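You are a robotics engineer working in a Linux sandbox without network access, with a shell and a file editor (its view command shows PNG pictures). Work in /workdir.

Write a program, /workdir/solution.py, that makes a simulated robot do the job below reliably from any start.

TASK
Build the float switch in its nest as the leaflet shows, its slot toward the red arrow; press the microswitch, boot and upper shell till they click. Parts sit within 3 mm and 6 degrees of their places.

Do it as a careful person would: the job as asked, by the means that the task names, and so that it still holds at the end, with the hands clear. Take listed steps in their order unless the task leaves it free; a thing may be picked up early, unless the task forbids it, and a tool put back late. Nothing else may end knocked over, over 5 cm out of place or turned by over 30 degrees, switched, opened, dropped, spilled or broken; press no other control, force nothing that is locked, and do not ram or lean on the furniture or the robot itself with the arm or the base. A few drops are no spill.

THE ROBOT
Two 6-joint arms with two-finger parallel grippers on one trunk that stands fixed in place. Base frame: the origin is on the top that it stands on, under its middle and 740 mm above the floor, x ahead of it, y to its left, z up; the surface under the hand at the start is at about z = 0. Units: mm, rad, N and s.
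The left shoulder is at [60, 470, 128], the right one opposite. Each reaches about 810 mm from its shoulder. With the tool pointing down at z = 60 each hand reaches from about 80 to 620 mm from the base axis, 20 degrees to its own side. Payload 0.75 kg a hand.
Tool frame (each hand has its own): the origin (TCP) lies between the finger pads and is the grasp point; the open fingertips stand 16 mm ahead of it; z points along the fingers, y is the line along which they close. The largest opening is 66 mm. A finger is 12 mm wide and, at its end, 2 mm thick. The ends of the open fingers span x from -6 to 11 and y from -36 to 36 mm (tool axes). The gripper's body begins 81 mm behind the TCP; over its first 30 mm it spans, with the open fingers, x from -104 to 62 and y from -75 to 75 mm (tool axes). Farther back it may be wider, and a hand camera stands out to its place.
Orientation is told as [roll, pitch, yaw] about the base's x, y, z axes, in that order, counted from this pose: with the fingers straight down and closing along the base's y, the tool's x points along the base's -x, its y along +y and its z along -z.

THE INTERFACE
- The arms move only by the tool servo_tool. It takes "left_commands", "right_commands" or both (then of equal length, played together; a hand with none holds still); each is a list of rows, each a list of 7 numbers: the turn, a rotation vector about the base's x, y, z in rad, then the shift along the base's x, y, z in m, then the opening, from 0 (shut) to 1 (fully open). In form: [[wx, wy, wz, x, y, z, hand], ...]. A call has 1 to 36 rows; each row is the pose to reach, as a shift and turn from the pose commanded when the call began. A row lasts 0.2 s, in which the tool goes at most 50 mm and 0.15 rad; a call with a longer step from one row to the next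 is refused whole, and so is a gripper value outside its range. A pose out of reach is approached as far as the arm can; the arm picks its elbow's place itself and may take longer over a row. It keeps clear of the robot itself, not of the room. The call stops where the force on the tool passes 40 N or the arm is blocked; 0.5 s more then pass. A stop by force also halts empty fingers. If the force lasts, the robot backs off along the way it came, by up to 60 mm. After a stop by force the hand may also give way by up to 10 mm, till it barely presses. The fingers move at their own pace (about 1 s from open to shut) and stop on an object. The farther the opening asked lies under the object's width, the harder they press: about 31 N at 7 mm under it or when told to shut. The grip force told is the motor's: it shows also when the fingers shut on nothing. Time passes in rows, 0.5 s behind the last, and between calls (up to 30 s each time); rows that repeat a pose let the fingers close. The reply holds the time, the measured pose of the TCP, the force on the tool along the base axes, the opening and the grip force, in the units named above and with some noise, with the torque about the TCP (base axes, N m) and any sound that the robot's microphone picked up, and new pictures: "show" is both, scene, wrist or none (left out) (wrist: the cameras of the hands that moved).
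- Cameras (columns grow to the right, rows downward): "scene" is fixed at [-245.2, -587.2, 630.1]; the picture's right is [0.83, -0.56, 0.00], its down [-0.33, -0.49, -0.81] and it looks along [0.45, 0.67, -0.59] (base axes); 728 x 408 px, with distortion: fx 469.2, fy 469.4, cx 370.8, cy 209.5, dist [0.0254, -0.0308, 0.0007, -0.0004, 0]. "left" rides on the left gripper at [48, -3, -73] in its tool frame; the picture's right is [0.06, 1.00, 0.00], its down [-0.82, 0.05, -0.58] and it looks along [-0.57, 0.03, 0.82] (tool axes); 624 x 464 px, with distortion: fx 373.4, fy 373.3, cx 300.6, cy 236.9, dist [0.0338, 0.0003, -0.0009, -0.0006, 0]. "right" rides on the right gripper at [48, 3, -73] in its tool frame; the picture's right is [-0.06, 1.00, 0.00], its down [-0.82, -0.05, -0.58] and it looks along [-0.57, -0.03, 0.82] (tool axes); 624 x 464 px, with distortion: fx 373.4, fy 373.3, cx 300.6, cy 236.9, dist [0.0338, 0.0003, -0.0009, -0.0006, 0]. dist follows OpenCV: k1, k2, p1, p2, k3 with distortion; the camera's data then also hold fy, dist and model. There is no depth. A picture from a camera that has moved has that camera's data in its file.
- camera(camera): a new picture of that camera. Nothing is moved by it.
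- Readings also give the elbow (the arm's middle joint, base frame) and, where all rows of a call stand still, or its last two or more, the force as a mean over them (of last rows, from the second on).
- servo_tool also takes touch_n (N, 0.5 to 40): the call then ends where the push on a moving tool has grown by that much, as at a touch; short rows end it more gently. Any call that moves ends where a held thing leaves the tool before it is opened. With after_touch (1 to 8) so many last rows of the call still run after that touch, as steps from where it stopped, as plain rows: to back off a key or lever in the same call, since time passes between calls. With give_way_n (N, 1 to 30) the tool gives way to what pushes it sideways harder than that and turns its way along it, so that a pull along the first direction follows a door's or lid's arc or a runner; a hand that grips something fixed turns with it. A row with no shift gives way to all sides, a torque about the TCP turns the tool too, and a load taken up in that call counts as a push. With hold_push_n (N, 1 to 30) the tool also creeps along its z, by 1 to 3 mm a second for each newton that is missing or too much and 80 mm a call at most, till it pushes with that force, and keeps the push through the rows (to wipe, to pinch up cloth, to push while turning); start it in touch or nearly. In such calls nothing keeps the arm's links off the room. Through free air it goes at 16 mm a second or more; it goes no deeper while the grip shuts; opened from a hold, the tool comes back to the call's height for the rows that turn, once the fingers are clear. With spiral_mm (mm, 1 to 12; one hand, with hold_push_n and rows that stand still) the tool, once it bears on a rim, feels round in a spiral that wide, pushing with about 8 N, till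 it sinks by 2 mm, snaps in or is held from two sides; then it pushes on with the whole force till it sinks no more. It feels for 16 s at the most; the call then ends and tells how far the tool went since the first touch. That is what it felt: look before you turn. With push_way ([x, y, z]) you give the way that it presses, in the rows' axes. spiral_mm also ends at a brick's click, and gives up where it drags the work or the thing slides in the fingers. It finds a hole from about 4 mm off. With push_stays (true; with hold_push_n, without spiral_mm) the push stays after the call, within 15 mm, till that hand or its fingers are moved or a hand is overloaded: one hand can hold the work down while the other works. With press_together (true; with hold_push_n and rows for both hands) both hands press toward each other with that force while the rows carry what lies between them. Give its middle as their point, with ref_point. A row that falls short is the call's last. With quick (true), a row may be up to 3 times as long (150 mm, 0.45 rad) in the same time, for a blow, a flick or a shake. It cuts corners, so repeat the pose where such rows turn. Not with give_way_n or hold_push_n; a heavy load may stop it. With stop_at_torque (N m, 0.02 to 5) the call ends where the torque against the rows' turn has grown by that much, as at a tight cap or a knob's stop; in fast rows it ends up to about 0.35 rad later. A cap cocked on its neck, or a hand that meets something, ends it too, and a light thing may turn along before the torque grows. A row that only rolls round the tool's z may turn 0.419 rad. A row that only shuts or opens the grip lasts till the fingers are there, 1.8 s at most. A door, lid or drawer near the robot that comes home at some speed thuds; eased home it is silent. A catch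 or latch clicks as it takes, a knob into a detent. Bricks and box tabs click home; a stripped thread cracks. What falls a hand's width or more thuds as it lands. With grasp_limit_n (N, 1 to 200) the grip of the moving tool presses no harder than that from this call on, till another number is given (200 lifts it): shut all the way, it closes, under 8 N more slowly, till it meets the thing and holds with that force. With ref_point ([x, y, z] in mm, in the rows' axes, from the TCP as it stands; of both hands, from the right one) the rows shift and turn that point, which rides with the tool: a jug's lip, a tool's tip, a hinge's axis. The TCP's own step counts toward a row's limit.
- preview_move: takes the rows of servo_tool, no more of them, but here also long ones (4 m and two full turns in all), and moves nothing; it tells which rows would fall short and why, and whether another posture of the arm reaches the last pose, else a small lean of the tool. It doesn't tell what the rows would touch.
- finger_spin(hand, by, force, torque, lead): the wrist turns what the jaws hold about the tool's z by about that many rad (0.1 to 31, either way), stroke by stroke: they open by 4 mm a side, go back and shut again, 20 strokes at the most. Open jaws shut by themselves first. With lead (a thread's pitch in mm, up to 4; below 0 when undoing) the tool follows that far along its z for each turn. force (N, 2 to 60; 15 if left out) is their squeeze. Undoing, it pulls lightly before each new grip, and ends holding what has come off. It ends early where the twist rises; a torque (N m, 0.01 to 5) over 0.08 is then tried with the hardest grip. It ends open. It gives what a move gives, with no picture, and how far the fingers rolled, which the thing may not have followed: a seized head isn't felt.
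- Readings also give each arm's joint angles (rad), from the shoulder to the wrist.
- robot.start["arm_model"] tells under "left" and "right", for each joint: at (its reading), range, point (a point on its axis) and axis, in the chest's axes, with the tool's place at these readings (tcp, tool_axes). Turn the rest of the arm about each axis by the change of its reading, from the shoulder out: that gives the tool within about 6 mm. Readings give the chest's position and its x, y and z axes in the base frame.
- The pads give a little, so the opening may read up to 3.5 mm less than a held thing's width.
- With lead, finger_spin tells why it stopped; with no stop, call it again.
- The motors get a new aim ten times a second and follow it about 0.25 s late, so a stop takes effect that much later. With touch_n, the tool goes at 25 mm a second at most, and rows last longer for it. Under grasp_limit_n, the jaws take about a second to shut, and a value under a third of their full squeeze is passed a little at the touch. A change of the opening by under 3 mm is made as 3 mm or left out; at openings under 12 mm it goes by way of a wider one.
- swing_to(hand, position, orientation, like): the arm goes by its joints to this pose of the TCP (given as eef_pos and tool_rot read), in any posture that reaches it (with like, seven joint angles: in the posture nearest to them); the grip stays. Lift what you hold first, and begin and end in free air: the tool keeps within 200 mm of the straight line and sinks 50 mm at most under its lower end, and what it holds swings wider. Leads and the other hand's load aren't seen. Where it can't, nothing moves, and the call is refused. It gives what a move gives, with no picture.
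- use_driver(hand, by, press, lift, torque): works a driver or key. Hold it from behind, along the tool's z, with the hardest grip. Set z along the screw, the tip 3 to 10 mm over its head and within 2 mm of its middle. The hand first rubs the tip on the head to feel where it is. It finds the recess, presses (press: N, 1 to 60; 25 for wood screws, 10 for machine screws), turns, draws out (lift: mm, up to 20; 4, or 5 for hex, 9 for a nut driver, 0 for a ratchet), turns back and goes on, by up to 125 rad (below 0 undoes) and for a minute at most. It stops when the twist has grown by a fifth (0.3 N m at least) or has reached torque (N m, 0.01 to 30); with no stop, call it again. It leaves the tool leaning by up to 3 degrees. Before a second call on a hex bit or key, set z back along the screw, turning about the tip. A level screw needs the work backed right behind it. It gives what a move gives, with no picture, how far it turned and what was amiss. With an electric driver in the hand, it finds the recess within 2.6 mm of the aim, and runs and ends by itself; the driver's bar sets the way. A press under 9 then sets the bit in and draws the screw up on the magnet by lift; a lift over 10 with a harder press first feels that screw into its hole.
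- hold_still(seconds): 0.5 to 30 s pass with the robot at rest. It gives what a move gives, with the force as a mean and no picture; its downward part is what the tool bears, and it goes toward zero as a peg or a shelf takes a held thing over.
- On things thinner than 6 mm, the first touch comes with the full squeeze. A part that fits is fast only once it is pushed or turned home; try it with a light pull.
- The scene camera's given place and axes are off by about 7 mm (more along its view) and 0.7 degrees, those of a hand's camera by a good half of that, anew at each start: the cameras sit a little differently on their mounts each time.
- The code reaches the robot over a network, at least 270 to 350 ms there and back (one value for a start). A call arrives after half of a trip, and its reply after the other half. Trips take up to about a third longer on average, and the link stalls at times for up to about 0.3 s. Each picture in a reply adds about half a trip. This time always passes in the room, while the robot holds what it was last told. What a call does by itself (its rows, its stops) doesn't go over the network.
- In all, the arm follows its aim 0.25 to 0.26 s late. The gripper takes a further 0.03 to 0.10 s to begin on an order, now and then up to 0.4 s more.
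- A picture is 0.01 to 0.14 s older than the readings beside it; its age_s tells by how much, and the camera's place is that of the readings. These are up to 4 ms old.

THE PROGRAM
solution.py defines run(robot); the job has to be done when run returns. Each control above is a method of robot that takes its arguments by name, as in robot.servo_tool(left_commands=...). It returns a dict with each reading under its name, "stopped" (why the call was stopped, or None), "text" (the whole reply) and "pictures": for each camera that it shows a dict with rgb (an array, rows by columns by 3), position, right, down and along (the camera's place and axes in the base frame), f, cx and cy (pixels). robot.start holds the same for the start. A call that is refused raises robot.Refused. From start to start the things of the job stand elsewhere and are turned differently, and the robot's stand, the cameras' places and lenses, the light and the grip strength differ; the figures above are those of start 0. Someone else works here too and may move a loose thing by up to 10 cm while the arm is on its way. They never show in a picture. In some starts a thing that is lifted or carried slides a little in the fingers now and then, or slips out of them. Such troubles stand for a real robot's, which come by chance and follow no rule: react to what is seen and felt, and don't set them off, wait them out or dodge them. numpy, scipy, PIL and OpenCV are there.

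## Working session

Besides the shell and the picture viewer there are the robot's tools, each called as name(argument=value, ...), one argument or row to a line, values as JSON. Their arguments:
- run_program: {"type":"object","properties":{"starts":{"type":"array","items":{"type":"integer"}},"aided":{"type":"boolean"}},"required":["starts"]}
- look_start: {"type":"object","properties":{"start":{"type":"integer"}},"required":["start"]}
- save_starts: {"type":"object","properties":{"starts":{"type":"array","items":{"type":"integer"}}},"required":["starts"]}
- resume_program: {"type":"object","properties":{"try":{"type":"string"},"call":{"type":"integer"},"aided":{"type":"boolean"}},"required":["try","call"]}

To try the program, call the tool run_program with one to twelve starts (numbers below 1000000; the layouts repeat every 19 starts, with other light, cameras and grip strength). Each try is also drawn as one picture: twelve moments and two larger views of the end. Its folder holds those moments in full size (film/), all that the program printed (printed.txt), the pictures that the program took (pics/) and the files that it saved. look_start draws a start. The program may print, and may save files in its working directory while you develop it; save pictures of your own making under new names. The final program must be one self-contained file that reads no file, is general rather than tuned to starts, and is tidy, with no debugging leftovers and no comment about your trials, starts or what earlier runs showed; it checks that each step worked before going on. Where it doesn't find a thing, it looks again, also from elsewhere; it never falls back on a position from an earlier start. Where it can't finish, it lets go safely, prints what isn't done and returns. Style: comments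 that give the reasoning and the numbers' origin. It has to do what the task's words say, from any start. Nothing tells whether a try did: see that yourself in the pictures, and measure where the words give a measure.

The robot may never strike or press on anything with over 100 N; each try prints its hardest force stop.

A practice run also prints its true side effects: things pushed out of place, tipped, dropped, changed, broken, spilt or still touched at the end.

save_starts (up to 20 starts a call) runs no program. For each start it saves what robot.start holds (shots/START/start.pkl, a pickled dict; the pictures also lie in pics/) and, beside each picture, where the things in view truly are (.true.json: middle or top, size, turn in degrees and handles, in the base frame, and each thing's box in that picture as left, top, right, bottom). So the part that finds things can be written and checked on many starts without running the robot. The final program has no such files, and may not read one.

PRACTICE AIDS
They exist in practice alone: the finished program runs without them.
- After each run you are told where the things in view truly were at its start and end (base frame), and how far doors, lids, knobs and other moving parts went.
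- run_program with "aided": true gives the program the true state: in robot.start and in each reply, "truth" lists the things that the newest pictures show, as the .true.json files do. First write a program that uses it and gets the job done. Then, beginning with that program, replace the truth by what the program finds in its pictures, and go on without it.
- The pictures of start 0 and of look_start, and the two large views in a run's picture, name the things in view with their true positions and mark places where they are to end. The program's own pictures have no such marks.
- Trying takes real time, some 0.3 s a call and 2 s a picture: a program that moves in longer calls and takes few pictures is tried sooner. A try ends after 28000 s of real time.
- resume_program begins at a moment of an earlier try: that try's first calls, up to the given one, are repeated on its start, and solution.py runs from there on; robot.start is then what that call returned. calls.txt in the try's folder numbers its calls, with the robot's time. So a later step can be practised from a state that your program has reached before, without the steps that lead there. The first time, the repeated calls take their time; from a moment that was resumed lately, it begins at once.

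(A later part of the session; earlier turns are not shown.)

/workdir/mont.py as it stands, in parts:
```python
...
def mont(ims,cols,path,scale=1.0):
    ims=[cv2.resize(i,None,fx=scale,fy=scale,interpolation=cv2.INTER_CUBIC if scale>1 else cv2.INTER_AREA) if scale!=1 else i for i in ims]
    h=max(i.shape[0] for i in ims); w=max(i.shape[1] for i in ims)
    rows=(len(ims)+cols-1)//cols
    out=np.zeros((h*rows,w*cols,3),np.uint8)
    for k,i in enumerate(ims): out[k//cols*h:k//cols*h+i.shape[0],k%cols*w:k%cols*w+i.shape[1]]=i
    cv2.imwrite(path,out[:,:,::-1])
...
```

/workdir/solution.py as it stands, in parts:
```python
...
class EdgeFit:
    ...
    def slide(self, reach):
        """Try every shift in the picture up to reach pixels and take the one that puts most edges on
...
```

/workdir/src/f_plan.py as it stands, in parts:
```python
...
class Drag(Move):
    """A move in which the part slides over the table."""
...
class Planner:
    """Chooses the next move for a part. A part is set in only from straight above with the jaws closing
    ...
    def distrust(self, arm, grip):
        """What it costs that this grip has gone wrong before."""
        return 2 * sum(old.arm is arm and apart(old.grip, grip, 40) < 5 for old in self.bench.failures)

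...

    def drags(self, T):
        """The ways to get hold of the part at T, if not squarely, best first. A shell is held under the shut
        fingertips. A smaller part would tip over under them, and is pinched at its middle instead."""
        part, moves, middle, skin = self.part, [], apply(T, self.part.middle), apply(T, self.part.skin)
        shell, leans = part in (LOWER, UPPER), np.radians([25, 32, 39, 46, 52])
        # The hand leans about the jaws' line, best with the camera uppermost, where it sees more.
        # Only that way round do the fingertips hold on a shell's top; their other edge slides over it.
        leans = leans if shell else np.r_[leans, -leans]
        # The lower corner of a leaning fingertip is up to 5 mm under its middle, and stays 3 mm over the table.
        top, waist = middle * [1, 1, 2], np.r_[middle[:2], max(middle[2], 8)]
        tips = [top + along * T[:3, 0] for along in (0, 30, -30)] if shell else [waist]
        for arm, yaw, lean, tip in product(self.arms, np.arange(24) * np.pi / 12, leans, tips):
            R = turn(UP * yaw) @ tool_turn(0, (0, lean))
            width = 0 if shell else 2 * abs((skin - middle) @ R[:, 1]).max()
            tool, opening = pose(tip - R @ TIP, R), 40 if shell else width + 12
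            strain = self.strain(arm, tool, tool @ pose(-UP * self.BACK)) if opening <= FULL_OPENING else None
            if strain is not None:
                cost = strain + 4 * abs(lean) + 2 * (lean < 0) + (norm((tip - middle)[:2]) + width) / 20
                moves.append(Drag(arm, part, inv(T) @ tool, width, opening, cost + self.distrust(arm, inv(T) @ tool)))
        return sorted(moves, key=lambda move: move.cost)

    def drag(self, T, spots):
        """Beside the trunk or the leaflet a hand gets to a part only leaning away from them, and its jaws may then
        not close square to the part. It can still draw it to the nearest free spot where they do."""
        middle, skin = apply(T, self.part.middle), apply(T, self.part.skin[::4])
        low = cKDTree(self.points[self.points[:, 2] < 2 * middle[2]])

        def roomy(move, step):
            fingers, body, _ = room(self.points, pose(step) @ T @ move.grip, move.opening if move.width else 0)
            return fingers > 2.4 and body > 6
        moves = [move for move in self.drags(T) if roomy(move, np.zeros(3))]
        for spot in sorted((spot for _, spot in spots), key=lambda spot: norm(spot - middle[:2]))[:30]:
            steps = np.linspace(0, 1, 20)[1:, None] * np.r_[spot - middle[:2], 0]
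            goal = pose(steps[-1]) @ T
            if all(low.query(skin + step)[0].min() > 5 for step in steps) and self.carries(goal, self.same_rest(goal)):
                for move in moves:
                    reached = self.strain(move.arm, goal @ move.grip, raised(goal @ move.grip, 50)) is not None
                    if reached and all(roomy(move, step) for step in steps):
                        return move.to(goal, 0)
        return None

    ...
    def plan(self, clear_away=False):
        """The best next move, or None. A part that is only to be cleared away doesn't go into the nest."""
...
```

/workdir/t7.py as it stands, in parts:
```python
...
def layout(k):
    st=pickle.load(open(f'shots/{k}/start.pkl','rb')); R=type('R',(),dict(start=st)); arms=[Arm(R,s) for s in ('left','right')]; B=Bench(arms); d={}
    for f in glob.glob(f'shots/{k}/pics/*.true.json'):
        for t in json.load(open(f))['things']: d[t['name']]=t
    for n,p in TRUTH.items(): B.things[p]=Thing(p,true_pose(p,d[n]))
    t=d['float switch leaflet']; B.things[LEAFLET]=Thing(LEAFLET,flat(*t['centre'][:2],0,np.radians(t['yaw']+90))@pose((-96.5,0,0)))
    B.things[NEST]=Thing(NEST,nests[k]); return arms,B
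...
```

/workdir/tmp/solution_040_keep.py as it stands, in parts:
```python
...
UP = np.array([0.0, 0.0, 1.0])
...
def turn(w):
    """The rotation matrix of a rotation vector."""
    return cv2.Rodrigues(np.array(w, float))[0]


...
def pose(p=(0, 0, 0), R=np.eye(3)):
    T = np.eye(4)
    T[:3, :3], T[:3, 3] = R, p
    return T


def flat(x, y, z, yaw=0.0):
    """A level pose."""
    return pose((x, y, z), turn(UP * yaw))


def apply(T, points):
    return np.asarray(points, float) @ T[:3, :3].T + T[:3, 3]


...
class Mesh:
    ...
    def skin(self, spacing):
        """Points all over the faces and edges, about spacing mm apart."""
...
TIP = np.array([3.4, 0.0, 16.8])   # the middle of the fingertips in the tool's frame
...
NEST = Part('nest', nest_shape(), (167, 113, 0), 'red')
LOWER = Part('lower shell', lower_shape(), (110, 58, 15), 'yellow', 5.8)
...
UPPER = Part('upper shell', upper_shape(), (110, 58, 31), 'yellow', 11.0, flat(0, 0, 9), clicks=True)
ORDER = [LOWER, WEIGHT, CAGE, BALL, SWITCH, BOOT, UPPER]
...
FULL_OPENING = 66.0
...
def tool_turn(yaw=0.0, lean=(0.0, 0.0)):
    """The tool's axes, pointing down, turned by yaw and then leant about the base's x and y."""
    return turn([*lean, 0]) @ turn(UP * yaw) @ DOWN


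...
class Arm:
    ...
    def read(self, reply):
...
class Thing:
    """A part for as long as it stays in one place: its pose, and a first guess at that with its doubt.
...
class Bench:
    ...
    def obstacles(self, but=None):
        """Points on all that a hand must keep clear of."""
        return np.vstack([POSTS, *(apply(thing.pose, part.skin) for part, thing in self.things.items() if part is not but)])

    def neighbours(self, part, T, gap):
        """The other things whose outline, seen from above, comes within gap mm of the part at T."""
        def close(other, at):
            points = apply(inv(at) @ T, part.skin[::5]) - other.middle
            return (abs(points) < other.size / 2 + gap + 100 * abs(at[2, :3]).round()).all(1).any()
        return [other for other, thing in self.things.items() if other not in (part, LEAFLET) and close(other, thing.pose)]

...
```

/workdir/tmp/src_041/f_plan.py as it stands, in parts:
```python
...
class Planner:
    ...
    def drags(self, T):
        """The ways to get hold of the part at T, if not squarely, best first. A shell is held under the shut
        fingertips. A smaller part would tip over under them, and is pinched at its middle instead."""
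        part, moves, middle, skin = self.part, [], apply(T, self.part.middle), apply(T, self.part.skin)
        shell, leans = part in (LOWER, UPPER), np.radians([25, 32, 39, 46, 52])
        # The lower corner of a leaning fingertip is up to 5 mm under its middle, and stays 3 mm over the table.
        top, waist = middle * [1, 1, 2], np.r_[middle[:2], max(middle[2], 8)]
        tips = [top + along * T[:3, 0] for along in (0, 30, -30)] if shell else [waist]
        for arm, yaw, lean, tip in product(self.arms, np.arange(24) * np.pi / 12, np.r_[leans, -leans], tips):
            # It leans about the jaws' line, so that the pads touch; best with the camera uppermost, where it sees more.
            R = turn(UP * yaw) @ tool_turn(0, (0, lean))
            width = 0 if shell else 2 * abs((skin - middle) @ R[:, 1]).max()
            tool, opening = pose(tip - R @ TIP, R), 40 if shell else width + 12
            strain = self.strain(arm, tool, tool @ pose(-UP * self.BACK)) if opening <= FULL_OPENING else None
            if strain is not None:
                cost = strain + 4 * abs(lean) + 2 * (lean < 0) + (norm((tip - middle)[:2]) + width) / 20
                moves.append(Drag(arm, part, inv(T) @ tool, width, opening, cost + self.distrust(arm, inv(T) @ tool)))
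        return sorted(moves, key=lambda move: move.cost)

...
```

resume_program(
  try="042_start87",
  call=192,
  aided=true,
)

```text
start 87: the program ran to its end; ended at 658 s after 10 calls; force stops 0; side effects: none; picture: runs/046_start87/film.png
truly, at the start (base frame, mm): lower float shell middle [340.0, -69.0, 8.0], turned 88.0 degrees; ballast weight middle [198.0, 7.0, 12.0], turned 65.0 degrees; ball cage middle [271.0, 161.0, 11.0], turned -5.0 degrees; steel ball middle [255.0, -90.0, 18.0], turned -41.0 degrees; microswitch middle [145.0, -157.0, 6.0], turned 176.0 degrees; cable boot middle [230.0, -302.0, 11.0], turned -107.0 degrees; upper float shell middle [10.0, -135.0, 16.0], turned -96.0 degrees; float switch leaflet middle [534.0, -91.0, 133.0], turned -100.0 degrees
truly, at the end (base frame, mm): lower float shell middle [239.0, -130.0, 16.0], turned -90.0 degrees; ballast weight middle [240.0, -91.0, 24.0], turned 90.0 degrees; ball cage middle [240.0, -123.0, 23.0], turned 90.0 degrees; steel ball middle [239.0, -124.0, 25.0], turned 49.0 degrees; microswitch middle [240.0, -153.0, 22.0], turned -90.0 degrees; cable boot middle [240.0, -180.0, 23.0], turned -90.0 degrees; upper float shell middle [151.0, -289.0, 16.0], turned -88.0 degrees
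tip [ -27.7 -151.7   27. ] q [ 130.4   19.5  234.4  118.6  101.5 -241. ] room [23.1 15.1]
   4    on top 0.0 0 [ 1.4  1.   0.1 -3.2  1.9  4.3] [ 0.5 -4.5 12.2]
   7    dragged 0.0 [ 1.6  0.8  0.3 -4.1  2.4  3.6] [ 0.3  2.1 -2.7]
The float switch is built.
  10 END cpu 1 clock 657.5 pics 4
```

```bash
cd /workdir; python - <<'E'
def sub(path, old, new):
    s=open(path).read(); assert s.count(old)==1,(path,old,s.count(old)); open(path,'w').write(s.replace(old,new))
s=open('src/f_plan.py').read()
a=s.index('    def drags(self, T):'); b=s.index('    def drag(self, T, spots):')
new='''    def drag_hold(self, T, R, along):
        """Where the fingertips of a tool turned by R hold the part at T to drag it, and its width between them.
        A shell is held under the shut fingertips. A smaller part would tip over under them, and is pinched instead."""
        part, middle = self.part, apply(T, self.part.middle)
        if part not in (LOWER, UPPER):
            # The lower corner of a leaning fingertip is up to 5 mm under its middle, and stays 3 mm over the table.
            return np.r_[middle[:2], max(middle[2], 8)], 2 * abs((apply(T, part.skin) - middle) @ R[:, 1]).max()
        top = middle * [1, 1, 2] + along * T[:3, 0]
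        if 0 < R[2, 0] < np.sin(np.radians(40)) or not HOOK:
            return top, 0
        # Leaning farther, or with the camera undermost, they slide on its top: they hook 4 mm over the far edge.
        ahead = R[:2, 2] / norm(R[:2, 2])
        own = ahead @ T[:2, :2]
        to_edge = ((part.size[:2] / 2 - np.sign(own) * [along, 0]) / (abs(own) + 1e-6)).min()
        return top + np.r_[(to_edge + 4) * ahead, -4], 0

    def drags(self, T):
        """The ways to get hold of the part at T, if not squarely, best first."""
        part, moves, leans = self.part, [], np.radians([25, 32, 39, 46, 52])
        alongs = (0, 30, -30) if part in (LOWER, UPPER) else (0,)
        for arm, yaw, lean, along in product(self.arms, np.arange(24) * np.pi / 12, np.r_[leans, -leans], alongs):
            # It leans about the jaws' line, best with the camera uppermost, where it sees more.
            R = turn(UP * yaw) @ tool_turn(0, (0, lean))
            if not HOOK and part in (LOWER, UPPER) and not 0 < lean < 0.7: continue
            tip, width = self.drag_hold(T, R, along)
            tool, opening = pose(tip - R @ TIP, R), width + 12 if width else 40
            strain = self.strain(arm, tool, tool @ pose(-UP * self.BACK)) if opening <= FULL_OPENING else None
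            if strain is not None:
                cost = strain + 4 * abs(lean) + 2 * (lean < 0) + (norm((tip - apply(T, part.middle))[:2]) + width) / 20
                moves.append(Drag(arm, part, inv(T) @ tool, width, opening, cost + self.distrust(arm, inv(T) @ tool)))
        return sorted(moves, key=lambda move: move.cost)

'''
open('src/f_plan.py','w').write(s[:a]+new+s[b:])
E
cat dv.py | head -20; sed -n 1,40p t7.py
```

```text
import sys,glob,os,pickle,time
from mont import mont,plot
def source(*names): return ''.join(open(f'/workdir/src/{n}.py').read() for n in names)
CORE=sorted(os.path.basename(f)[:-3] for f in glob.glob('/workdir/src/[a-h]_*.py'))
exec(compile(source(*CORE,'dev_log'),'core','exec'))
def files(d,L):
    fs={c:sorted(glob.glob(f'{d}/pics/*_{c}.png'),key=lambda f:int(os.path.basename(f).split('_')[0])) for c in ('left','right','scene')}
    for i,e in enumerate(L):
        e['i']=i
        for c,p in (e['o']['pictures'].items() if e['o'] else ()): p['file']=fs[c].pop(0)
def rd(f): return np.ascontiguousarray(cv2.imread(f)[:,:,::-1])
def load(run,pics=True):
    d=glob.glob(f'/workdir/runs/{run}')[0]; L=pickle.load(open(d+'/log.pkl','rb')); files(d,L)
    for e in L:
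        for c,p in (e['o']['pictures'].items() if e['o'] and pics else ()): p['rgb']=rd(p['file'])
    return L
def draw(pic,items,scale=3,box=None,pad=12):
    pts=[pic.project(apply(T,m.edges_seen(T)[0])) for m,T in items]
    if box is None:
        a=np.vstack(pts); box=np.r_[np.maximum(a.min(0)-pad,0),np.minimum(a.max(0)+pad,pic.size)].astype(int)
# planner on all true layouts; nest pose from tmp/nests.pkl
from dv import *
import json
nests=pickle.load(open('tmp/nests.pkl','rb'))
def true_pose(p,t):
    if p is SWITCH: return flat(*t['centre'][:2],0,np.radians(t['yaw']))@resting_poses(p,False)[0]
    if p is BALL: return flat(*t['centre'][:2],{10:0,18:8,14:4.1,22:12.5}[int(t['centre'][2])])
    T=flat(*t['centre'][:2],0,np.radians(t['yaw']))
    return T@pose((-10,0,0)) if p is BOOT else T
def layout(k):
    st=pickle.load(open(f'shots/{k}/start.pkl','rb')); R=type('R',(),dict(start=st)); arms=[Arm(R,s) for s in ('left','right')]; B=Bench(arms); d={}
    for f in glob.glob(f'shots/{k}/pics/*.true.json'):
        for t in json.load(open(f))['things']: d[t['name']]=t
    for n,p in TRUTH.items(): B.things[p]=Thing(p,true_pose(p,d[n]))
    t=d['float switch leaflet']; B.things[LEAFLET]=Thing(LEAFLET,flat(*t['centre'][:2],0,np.radians(t['yaw']+90))@pose((-96.5,0,0)))
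    B.things[NEST]=Thing(NEST,nests[k]); return arms,B
if __name__=='__main__':
  for k in map(int,sys.argv[1:] or range(19)):
    arms,B=layout(k); N=B.things[NEST].pose
    out=[]; t0=time.time()
    for p in [BALL]*bool(B.lies_on(BALL,B.things[BALL].pose))+ORDER:
        away=not out and p is BALL; s=p.name[:4]+':'
        for n in range(4):
            T=B.things[p].pose; m=Planner(B,arms,p).plan(away)
            if not m: s+=' NONE'; break
            tilt=lambda X:np.degrees(np.arccos(min(1,-X[2,2])))
            s+=' %s%d/%d/%.1f'%(m.arm.side[0],tilt(T@m.grip),m.opening-m.width,m.cost)
            B.things[p]=Thing(p,N@m.goal if m.into_nest else m.goal)
            if m.into_nest or away: break
            s+='>(%d,%d|%d)'%(*m.goal[:2,3],tilt(m.goal@m.grip))
        out.append(s)
    print(k,N[:2,3].round(),'%ds'%(time.time()-t0),' | '.join(out),flush=True)
```

```bash
cd /workdir && cat > mc4.py <<'E'
# shells at hard places beside the trunk / leaflet: which have a plan with and without the hook?
import mc, dv
from mc import *
G=Planner.plan.__globals__
def show(m,T):
    if m is None: return 'NONE'
    R=(T@m.grip)[:3,:3]
    return f"{type(m).__name__} {m.arm.side} lean {np.degrees(np.arcsin(R[2,0])):.0f} tip {apply(m.grip,TIP).round().tolist()} to {apply(m.goal,m.part.middle)[:2].round().tolist()} cost {m.cost:.1f}"
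rng=np.random.default_rng(int(sys.argv[1]))
for n in range(36):
    k=int(rng.integers(19)) if n else 11; p=(UPPER,LOWER)[n%3==2]
    arms,B=layout(k); N=B.things[NEST].pose
    if p is UPPER:
        for o in ORDER[:-1]:
            B.things[o]=Thing(o,(N if o is LOWER else B.things[LOWER].pose)@o.place); B.built.append(o)
    T=B.things[p].pose
    while n:
        T=flat(rng.uniform(-10,70),rng.choice([-1,1])*rng.uniform(60,260),0,rng.uniform(-np.pi,np.pi))
        ob=B.obstacles(p); ob=ob[ob[:,2]<40]
        if not B.neighbours(p,T,0) and cKDTree(ob[:,:2]).query(apply(T,p.skin[::3])[:,:2])[0].min()>12 and norm(T[:2,3])>100: break
    B.things[p]=Thing(p,T); out=[]
    for hook in (False,True):
        G['HOOK']=hook; m=Planner(B,arms,p).plan(); out.append(show(m,T))
        if m is not None and not isinstance(m,Drag): break
    if len(out)>1: print(k,p.name[:5],T[:2,3].round(),round(np.degrees(np.arctan2(T[1,0],T[0,0]))),'|',' | '.join(out),flush=True)
E
nproc; (timeout 550 python mc4.py 0 > tmp/mc4_0.txt 2>&1 & timeout 550 python mc4.py 1 > tmp/mc4_1.txt 2>&1; wait); cat tmp/mc4_?.txt
```

```text
2
11 upper [  10. -135.] -96 | Drag right lean 39 tip [30.0, -0.0, 31.0] to [150.0, -300.0] cost 6.1 | Drag right lean 39 tip [30.0, -0.0, 31.0] to [150.0, -300.0] cost 6.1
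16 upper [ 55. 181.] 83 | Drag left lean 32 tip [0.0, 0.0, 31.0] to [150.0, 180.0] cost 2.2 | Drag left lean 32 tip [0.0, 0.0, 31.0] to [150.0, 180.0] cost 2.2
17 lower [   4. -168.] -72 | Drag right lean 39 tip [30.0, -0.0, 15.0] to [150.0, -240.0] cost 5.5 | Drag right lean 39 tip [30.0, -0.0, 15.0] to [150.0, -240.0] cost 5.5
5 upper [ 65. 174.] -64 | Drag left lean 25 tip [0.0, 0.0, 31.0] to [150.0, 180.0] cost 1.7 | Drag left lean 25 tip [0.0, 0.0, 31.0] to [150.0, 180.0] cost 1.7
6 upper [ 38. 138.] 140 | Drag left lean 39 tip [0.0, 0.0, 31.0] to [150.0, 210.0] cost 2.7 | Drag left lean 39 tip [0.0, 0.0, 31.0] to [150.0, 210.0] cost 2.7
6 lower [  14. -194.] -108 | Drag right lean 39 tip [-0.0, 0.0, 15.0] to [150.0, -270.0] cost 4.0 | Drag right lean 39 tip [-0.0, 0.0, 15.0] to [150.0, -270.0] cost 4.0
14 upper [  53. -207.] 76 | Drag right lean 25 tip [0.0, 0.0, 31.0] to [150.0, -210.0] cost 1.8 | Drag right lean 25 tip [0.0, 0.0, 31.0] to [150.0, -210.0] cost 1.8
2 upper [  56. -106.] 109 | Drag right lean 39 tip [-0.0, 0.0, 31.0] to [150.0, -120.0] cost 2.7 | Drag right lean 39 tip [-0.0, 0.0, 31.0] to [150.0, -120.0] cost 2.7
9 lower [ -5. 129.] -25 | Drag left lean 39 tip [30.0, 0.0, 15.0] to [150.0, 90.0] cost 6.4 | Drag left lean 39 tip [30.0, 0.0, 15.0] to [150.0, 90.0] cost 6.4
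16 upper [  37. -171.] 111 | Drag right lean 32 tip [0.0, 0.0, 31.0] to [150.0, -180.0] cost 2.7 | Drag right lean 32 tip [0.0, 0.0, 31.0] to [150.0, -180.0] cost 2.7
1 upper [ 13. 143.] 115 | Drag left lean 39 tip [0.0, 0.0, 31.0] to [150.0, 150.0] cost 5.2 | Drag left lean 39 tip [0.0, 0.0, 31.0] to [150.0, 150.0] cost 5.2
4 upper [58. 89.] -34 | Drag left lean 39 tip [-0.0, 0.0, 31.0] to [150.0, 240.0] cost 3.1 | Drag left lean 39 tip [-0.0, 0.0, 31.0] to [150.0, 240.0] cost 3.1
0 upper [ -7. 225.] -30 | Drag left lean 39 tip [30.0, 0.0, 31.0] to [150.0, 210.0] cost 4.2 | Drag left lean 39 tip [30.0, 0.0, 31.0] to [150.0, 210.0] cost 4.2
14 upper [  24. -255.] 99 | Drag right lean 39 tip [-0.0, -0.0, 31.0] to [150.0, -270.0] cost 2.7 | Drag right lean 39 tip [-0.0, -0.0, 31.0] to [150.0, -270.0] cost 2.7
9 lower [ 15. 233.] 137 | Drag left lean 32 tip [-30.0, 0.0, 15.0] to [150.0, 180.0] cost 3.7 | Drag left lean 32 tip [-30.0, 0.0, 15.0] to [150.0, 180.0] cost 3.7
5 upper [ 31. 259.] -66 | Drag left lean 32 tip [-0.0, -0.0, 31.0] to [150.0, 270.0] cost 2.3 | Drag left lean 32 tip [-0.0, -0.0, 31.0] to [150.0, 270.0] cost 2.3
6 upper [   5. -222.] 60 | Drag right lean 39 tip [0.0, 0.0, 31.0] to [150.0, -210.0] cost 3.2 | Drag right lean 39 tip [0.0, 0.0, 31.0] to [150.0, -210.0] cost 3.2
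17 upper [ 10. 194.] 77 | Drag left lean 39 tip [0.0, 0.0, 31.0] to [150.0, 180.0] cost 3.0 | Drag left lean 39 tip [0.0, 0.0, 31.0] to [150.0, 180.0] cost 3.0
11 upper [  10. -135.] -96 | Drag right lean 39 tip [30.0, -0.0, 31.0] to [150.0, -300.0] cost 6.1 | Drag right lean 39 tip [30.0, -0.0, 31.0] to [150.0, -300.0] cost 6.1
5 upper [  67. -168.] -80 | Drag right lean 25 tip [-0.0, 0.0, 31.0] to [150.0, -180.0] cost 1.7 | Drag right lean 25 tip [-0.0, 0.0, 31.0] to [150.0, -180.0] cost 1.7
13 upper [   3. -163.] -138 | Drag right lean 39 tip [-30.0, 0.0, 31.0] to [150.0, -150.0] cost 4.8 | Drag right lean 39 tip [-30.0, 0.0, 31.0] to [150.0, -150.0] cost 4.8
10 upper [ 41. 179.] -86 | Drag left lean 32 tip [0.0, 0.0, 31.0] to [150.0, 180.0] cost 2.2 | Drag left lean 32 tip [0.0, 0.0, 31.0] to [150.0, 180.0] cost 2.2
16 lower [ 57. 162.] 91 | Drag left lean 32 tip [-0.0, -0.0, 15.0] to [150.0, 150.0] cost 2.2 | Drag left lean 32 tip [-0.0, -0.0, 15.0] to [150.0, 150.0] cost 2.2
9 upper [  2. 197.] 103 | Drag left lean 39 tip [0.0, 0.0, 31.0] to [150.0, 210.0] cost 4.2 | Drag left lean 39 tip [0.0, 0.0, 31.0] to [150.0, 210.0] cost 4.2
5 lower [  48. -116.] -103 | Drag right lean 39 tip [-0.0, 0.0, 15.0] to [150.0, -150.0] cost 2.7 | Drag right lean 39 tip [-0.0, 0.0, 15.0] to [150.0, -150.0] cost 2.7
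15 upper [ 41. 253.] -126 | Drag left lean 32 tip [0.0, -0.0, 31.0] to [150.0, 240.0] cost 2.2 | Drag left lean 32 tip [0.0, -0.0, 31.0] to [150.0, 240.0] cost 2.2
16 lower [  -8. -244.] 118 | Drag right lean 32 tip [-30.0, -0.0, 15.0] to [150.0, -240.0] cost 5.9 | Drag right lean 32 tip [-30.0, -0.0, 15.0] to [150.0, -240.0] cost 5.9
12 upper [  61. -109.] 97 | Drag right lean 32 tip [-0.0, -0.0, 31.0] to [150.0, -120.0] cost 2.3 | Drag right lean 32 tip [-0.0, -0.0, 31.0] to [150.0, -120.0] cost 2.3
12 upper [  3. 135.] -66 | Drag left lean 39 tip [30.0, 0.0, 31.0] to [150.0, 240.0] cost 7.1 | Drag left lean 39 tip [30.0, 0.0, 31.0] to [150.0, 240.0] cost 7.1
12 lower [ 33. 259.] -92 | Drag left lean 32 tip [0.0, 0.0, 15.0] to [150.0, 270.0] cost 2.4 | Drag left lean 32 tip [0.0, 0.0, 15.0] to [150.0, 270.0] cost 2.4
13 lower [ 68. 218.] 93 | Drag left lean 25 tip [-0.0, -0.0, 15.0] to [150.0, 210.0] cost 1.7 | Drag left lean 25 tip [-0.0, -0.0, 15.0] to [150.0, 210.0] cost 1.7
17 upper [  30. -217.] -74 | Drag right lean 32 tip [0.0, -0.0, 31.0] to [150.0, -210.0] cost 2.3 | Drag right lean 32 tip [0.0, -0.0, 31.0] to [150.0, -210.0] cost 2.3
15 upper [ 40. 164.] -69 | Drag left lean 32 tip [0.0, -0.0, 31.0] to [150.0, 150.0] cost 2.6 | Drag left lean 32 tip [0.0, -0.0, 31.0] to [150.0, 150.0] cost 2.6
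3 upper [  68. -117.] 89 | Drag right lean 32 tip [-0.0, -0.0, 31.0] to [150.0, -120.0] cost 2.2 | Drag right lean 32 tip [-0.0, -0.0, 31.0] to [150.0, -120.0] cost 2.2
14 lower [ 13. 217.] -90 | Drag left lean 39 tip [-0.0, 0.0, 15.0] to [150.0, 210.0] cost 2.7 | Drag left lean 39 tip [-0.0, 0.0, 15.0] to [150.0, 210.0] cost 2.7
```

```bash
cd /workdir && cp tmp/src_041/f_plan.py src/f_plan.py && python - <<'E'
def sub(path, old, new):
    s=open(path).read(); assert s.count(old)==1,(path,old,s.count(old)); open(path,'w').write(s.replace(old,new))
sub('src/f_plan.py', """        shell, leans = part in (LOWER, UPPER), np.radians([25, 32, 39, 46, 52])
""", """        # The hand leans about the jaws' line, best with the camera uppermost (above 0), where it sees more.
        # On a shell's top the fingertips hold only that way round and up to about 40 degrees; else they slide.
        shell = part in (LOWER, UPPER)
        leans = np.radians([25, 32, 39] + [46, 52, -25, -32, -39, -46, -52] * (not shell))
""")
sub('src/f_plan.py', """np.arange(24) * np.pi / 12, np.r_[leans, -leans], tips):
            # It leans about the jaws' line, so that the pads touch; best with the camera uppermost, where it sees more.
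""", """np.arange(24) * np.pi / 12, leans, tips):
""")
E
diff tmp/src_041/f_plan.py src/f_plan.py; diff tmp/src_041/h_job.py src/h_job.py; ./final.sh && md5sum solution.py && cp solution.py tmp/solution_047.py
python - <<'E'
import cv2,glob,numpy as np
from mont import mont
ims=[]
for s in range(83,95):
    im=cv2.imread(f'runs/041_start{s}/film.png')[620:980,0:640,::-1].copy(); cv2.putText(im,str(s),(5,30),0,1,(255,0,0),2); ims.append(im)
mont(ims,3,'tmp/ends41.png',0.9)
E
tail -32 runs/041_start88/calls.txt | tr '\n' ';'; ls runs/041_start88/pics/*.png | tail -12
```

```text
197c197,200
<         shell, leans = part in (LOWER, UPPER), np.radians([25, 32, 39, 46, 52])
---
>         # The hand leans about the jaws' line, best with the camera uppermost (above 0), where it sees more.
>         # On a shell's top the fingertips hold only that way round and up to about 40 degrees; else they slide.
>         shell = part in (LOWER, UPPER)
>         leans = np.radians([25, 32, 39] + [46, 52, -25, -32, -39, -46, -52] * (not shell))
201,202c204
<         for arm, yaw, lean, tip in product(self.arms, np.arange(24) * np.pi / 12, np.r_[leans, -leans], tips):
<             # It leans about the jaws' line, so that the pads touch; best with the camera uppermost, where it sees more.
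---
>         for arm, yaw, lean, tip in product(self.arms, np.arange(24) * np.pi / 12, leans, tips):
150a151,154
>             self.find(part)
>             # Beyond the 45 mm of room that a spot has, the drag counts as failed, so that another is chosen.
>             if part in self.bench.things and apart(self.bench.things[part].pose, move.goal, 0) > 45:
>                 raise Moved(f'the {part.name} has not come along')
805d5fcdbe6b52cd7fe439eb666f3416  solution.py
167 545.6 s servo_tool;168 547.5 s servo_tool;169 548.9 s servo_tool;170 552.0 s servo_tool;171 554.7 s servo_tool;172 556.7 s servo_tool;173 559.3 s servo_tool;174 562.6 s servo_tool;175 564.9 s servo_tool;176 567.5 s servo_tool;177 570.4 s servo_tool;178 576.3 s servo_tool;179 582.0 s servo_tool;180 585.0 s servo_tool;181 587.3 s servo_tool;182 589.4 s servo_tool;183 591.0 s servo_tool;184 593.9 s servo_tool;185 598.6 s servo_tool;186 601.7 s servo_tool;187 603.7 s servo_tool;188 605.8 s servo_tool;189 609.0 s servo_tool;190 610.4 s servo_tool;191 611.9 s servo_tool;192 613.3 s servo_tool;193 614.9 s servo_tool;194 616.4 s servo_tool;195 619.6 s servo_tool;196 621.3 s servo_tool;197 622.3 s swing_to;198 628.2 s servo_tool;runs/041_start88/pics/201_left.png
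runs/041_start88/pics/208_left.png
runs/041_start88/pics/209_left.png
runs/041_start88/pics/216_left.png
runs/041_start88/pics/218_right.png
runs/041_start88/pics/219_right.png
runs/041_start88/pics/220_right.png
runs/041_start88/pics/223_right.png
runs/041_start88/pics/225_right.png
runs/041_start88/pics/226_right.png
runs/041_start88/pics/227_right.png
runs/041_start88/pics/228_right.png
```

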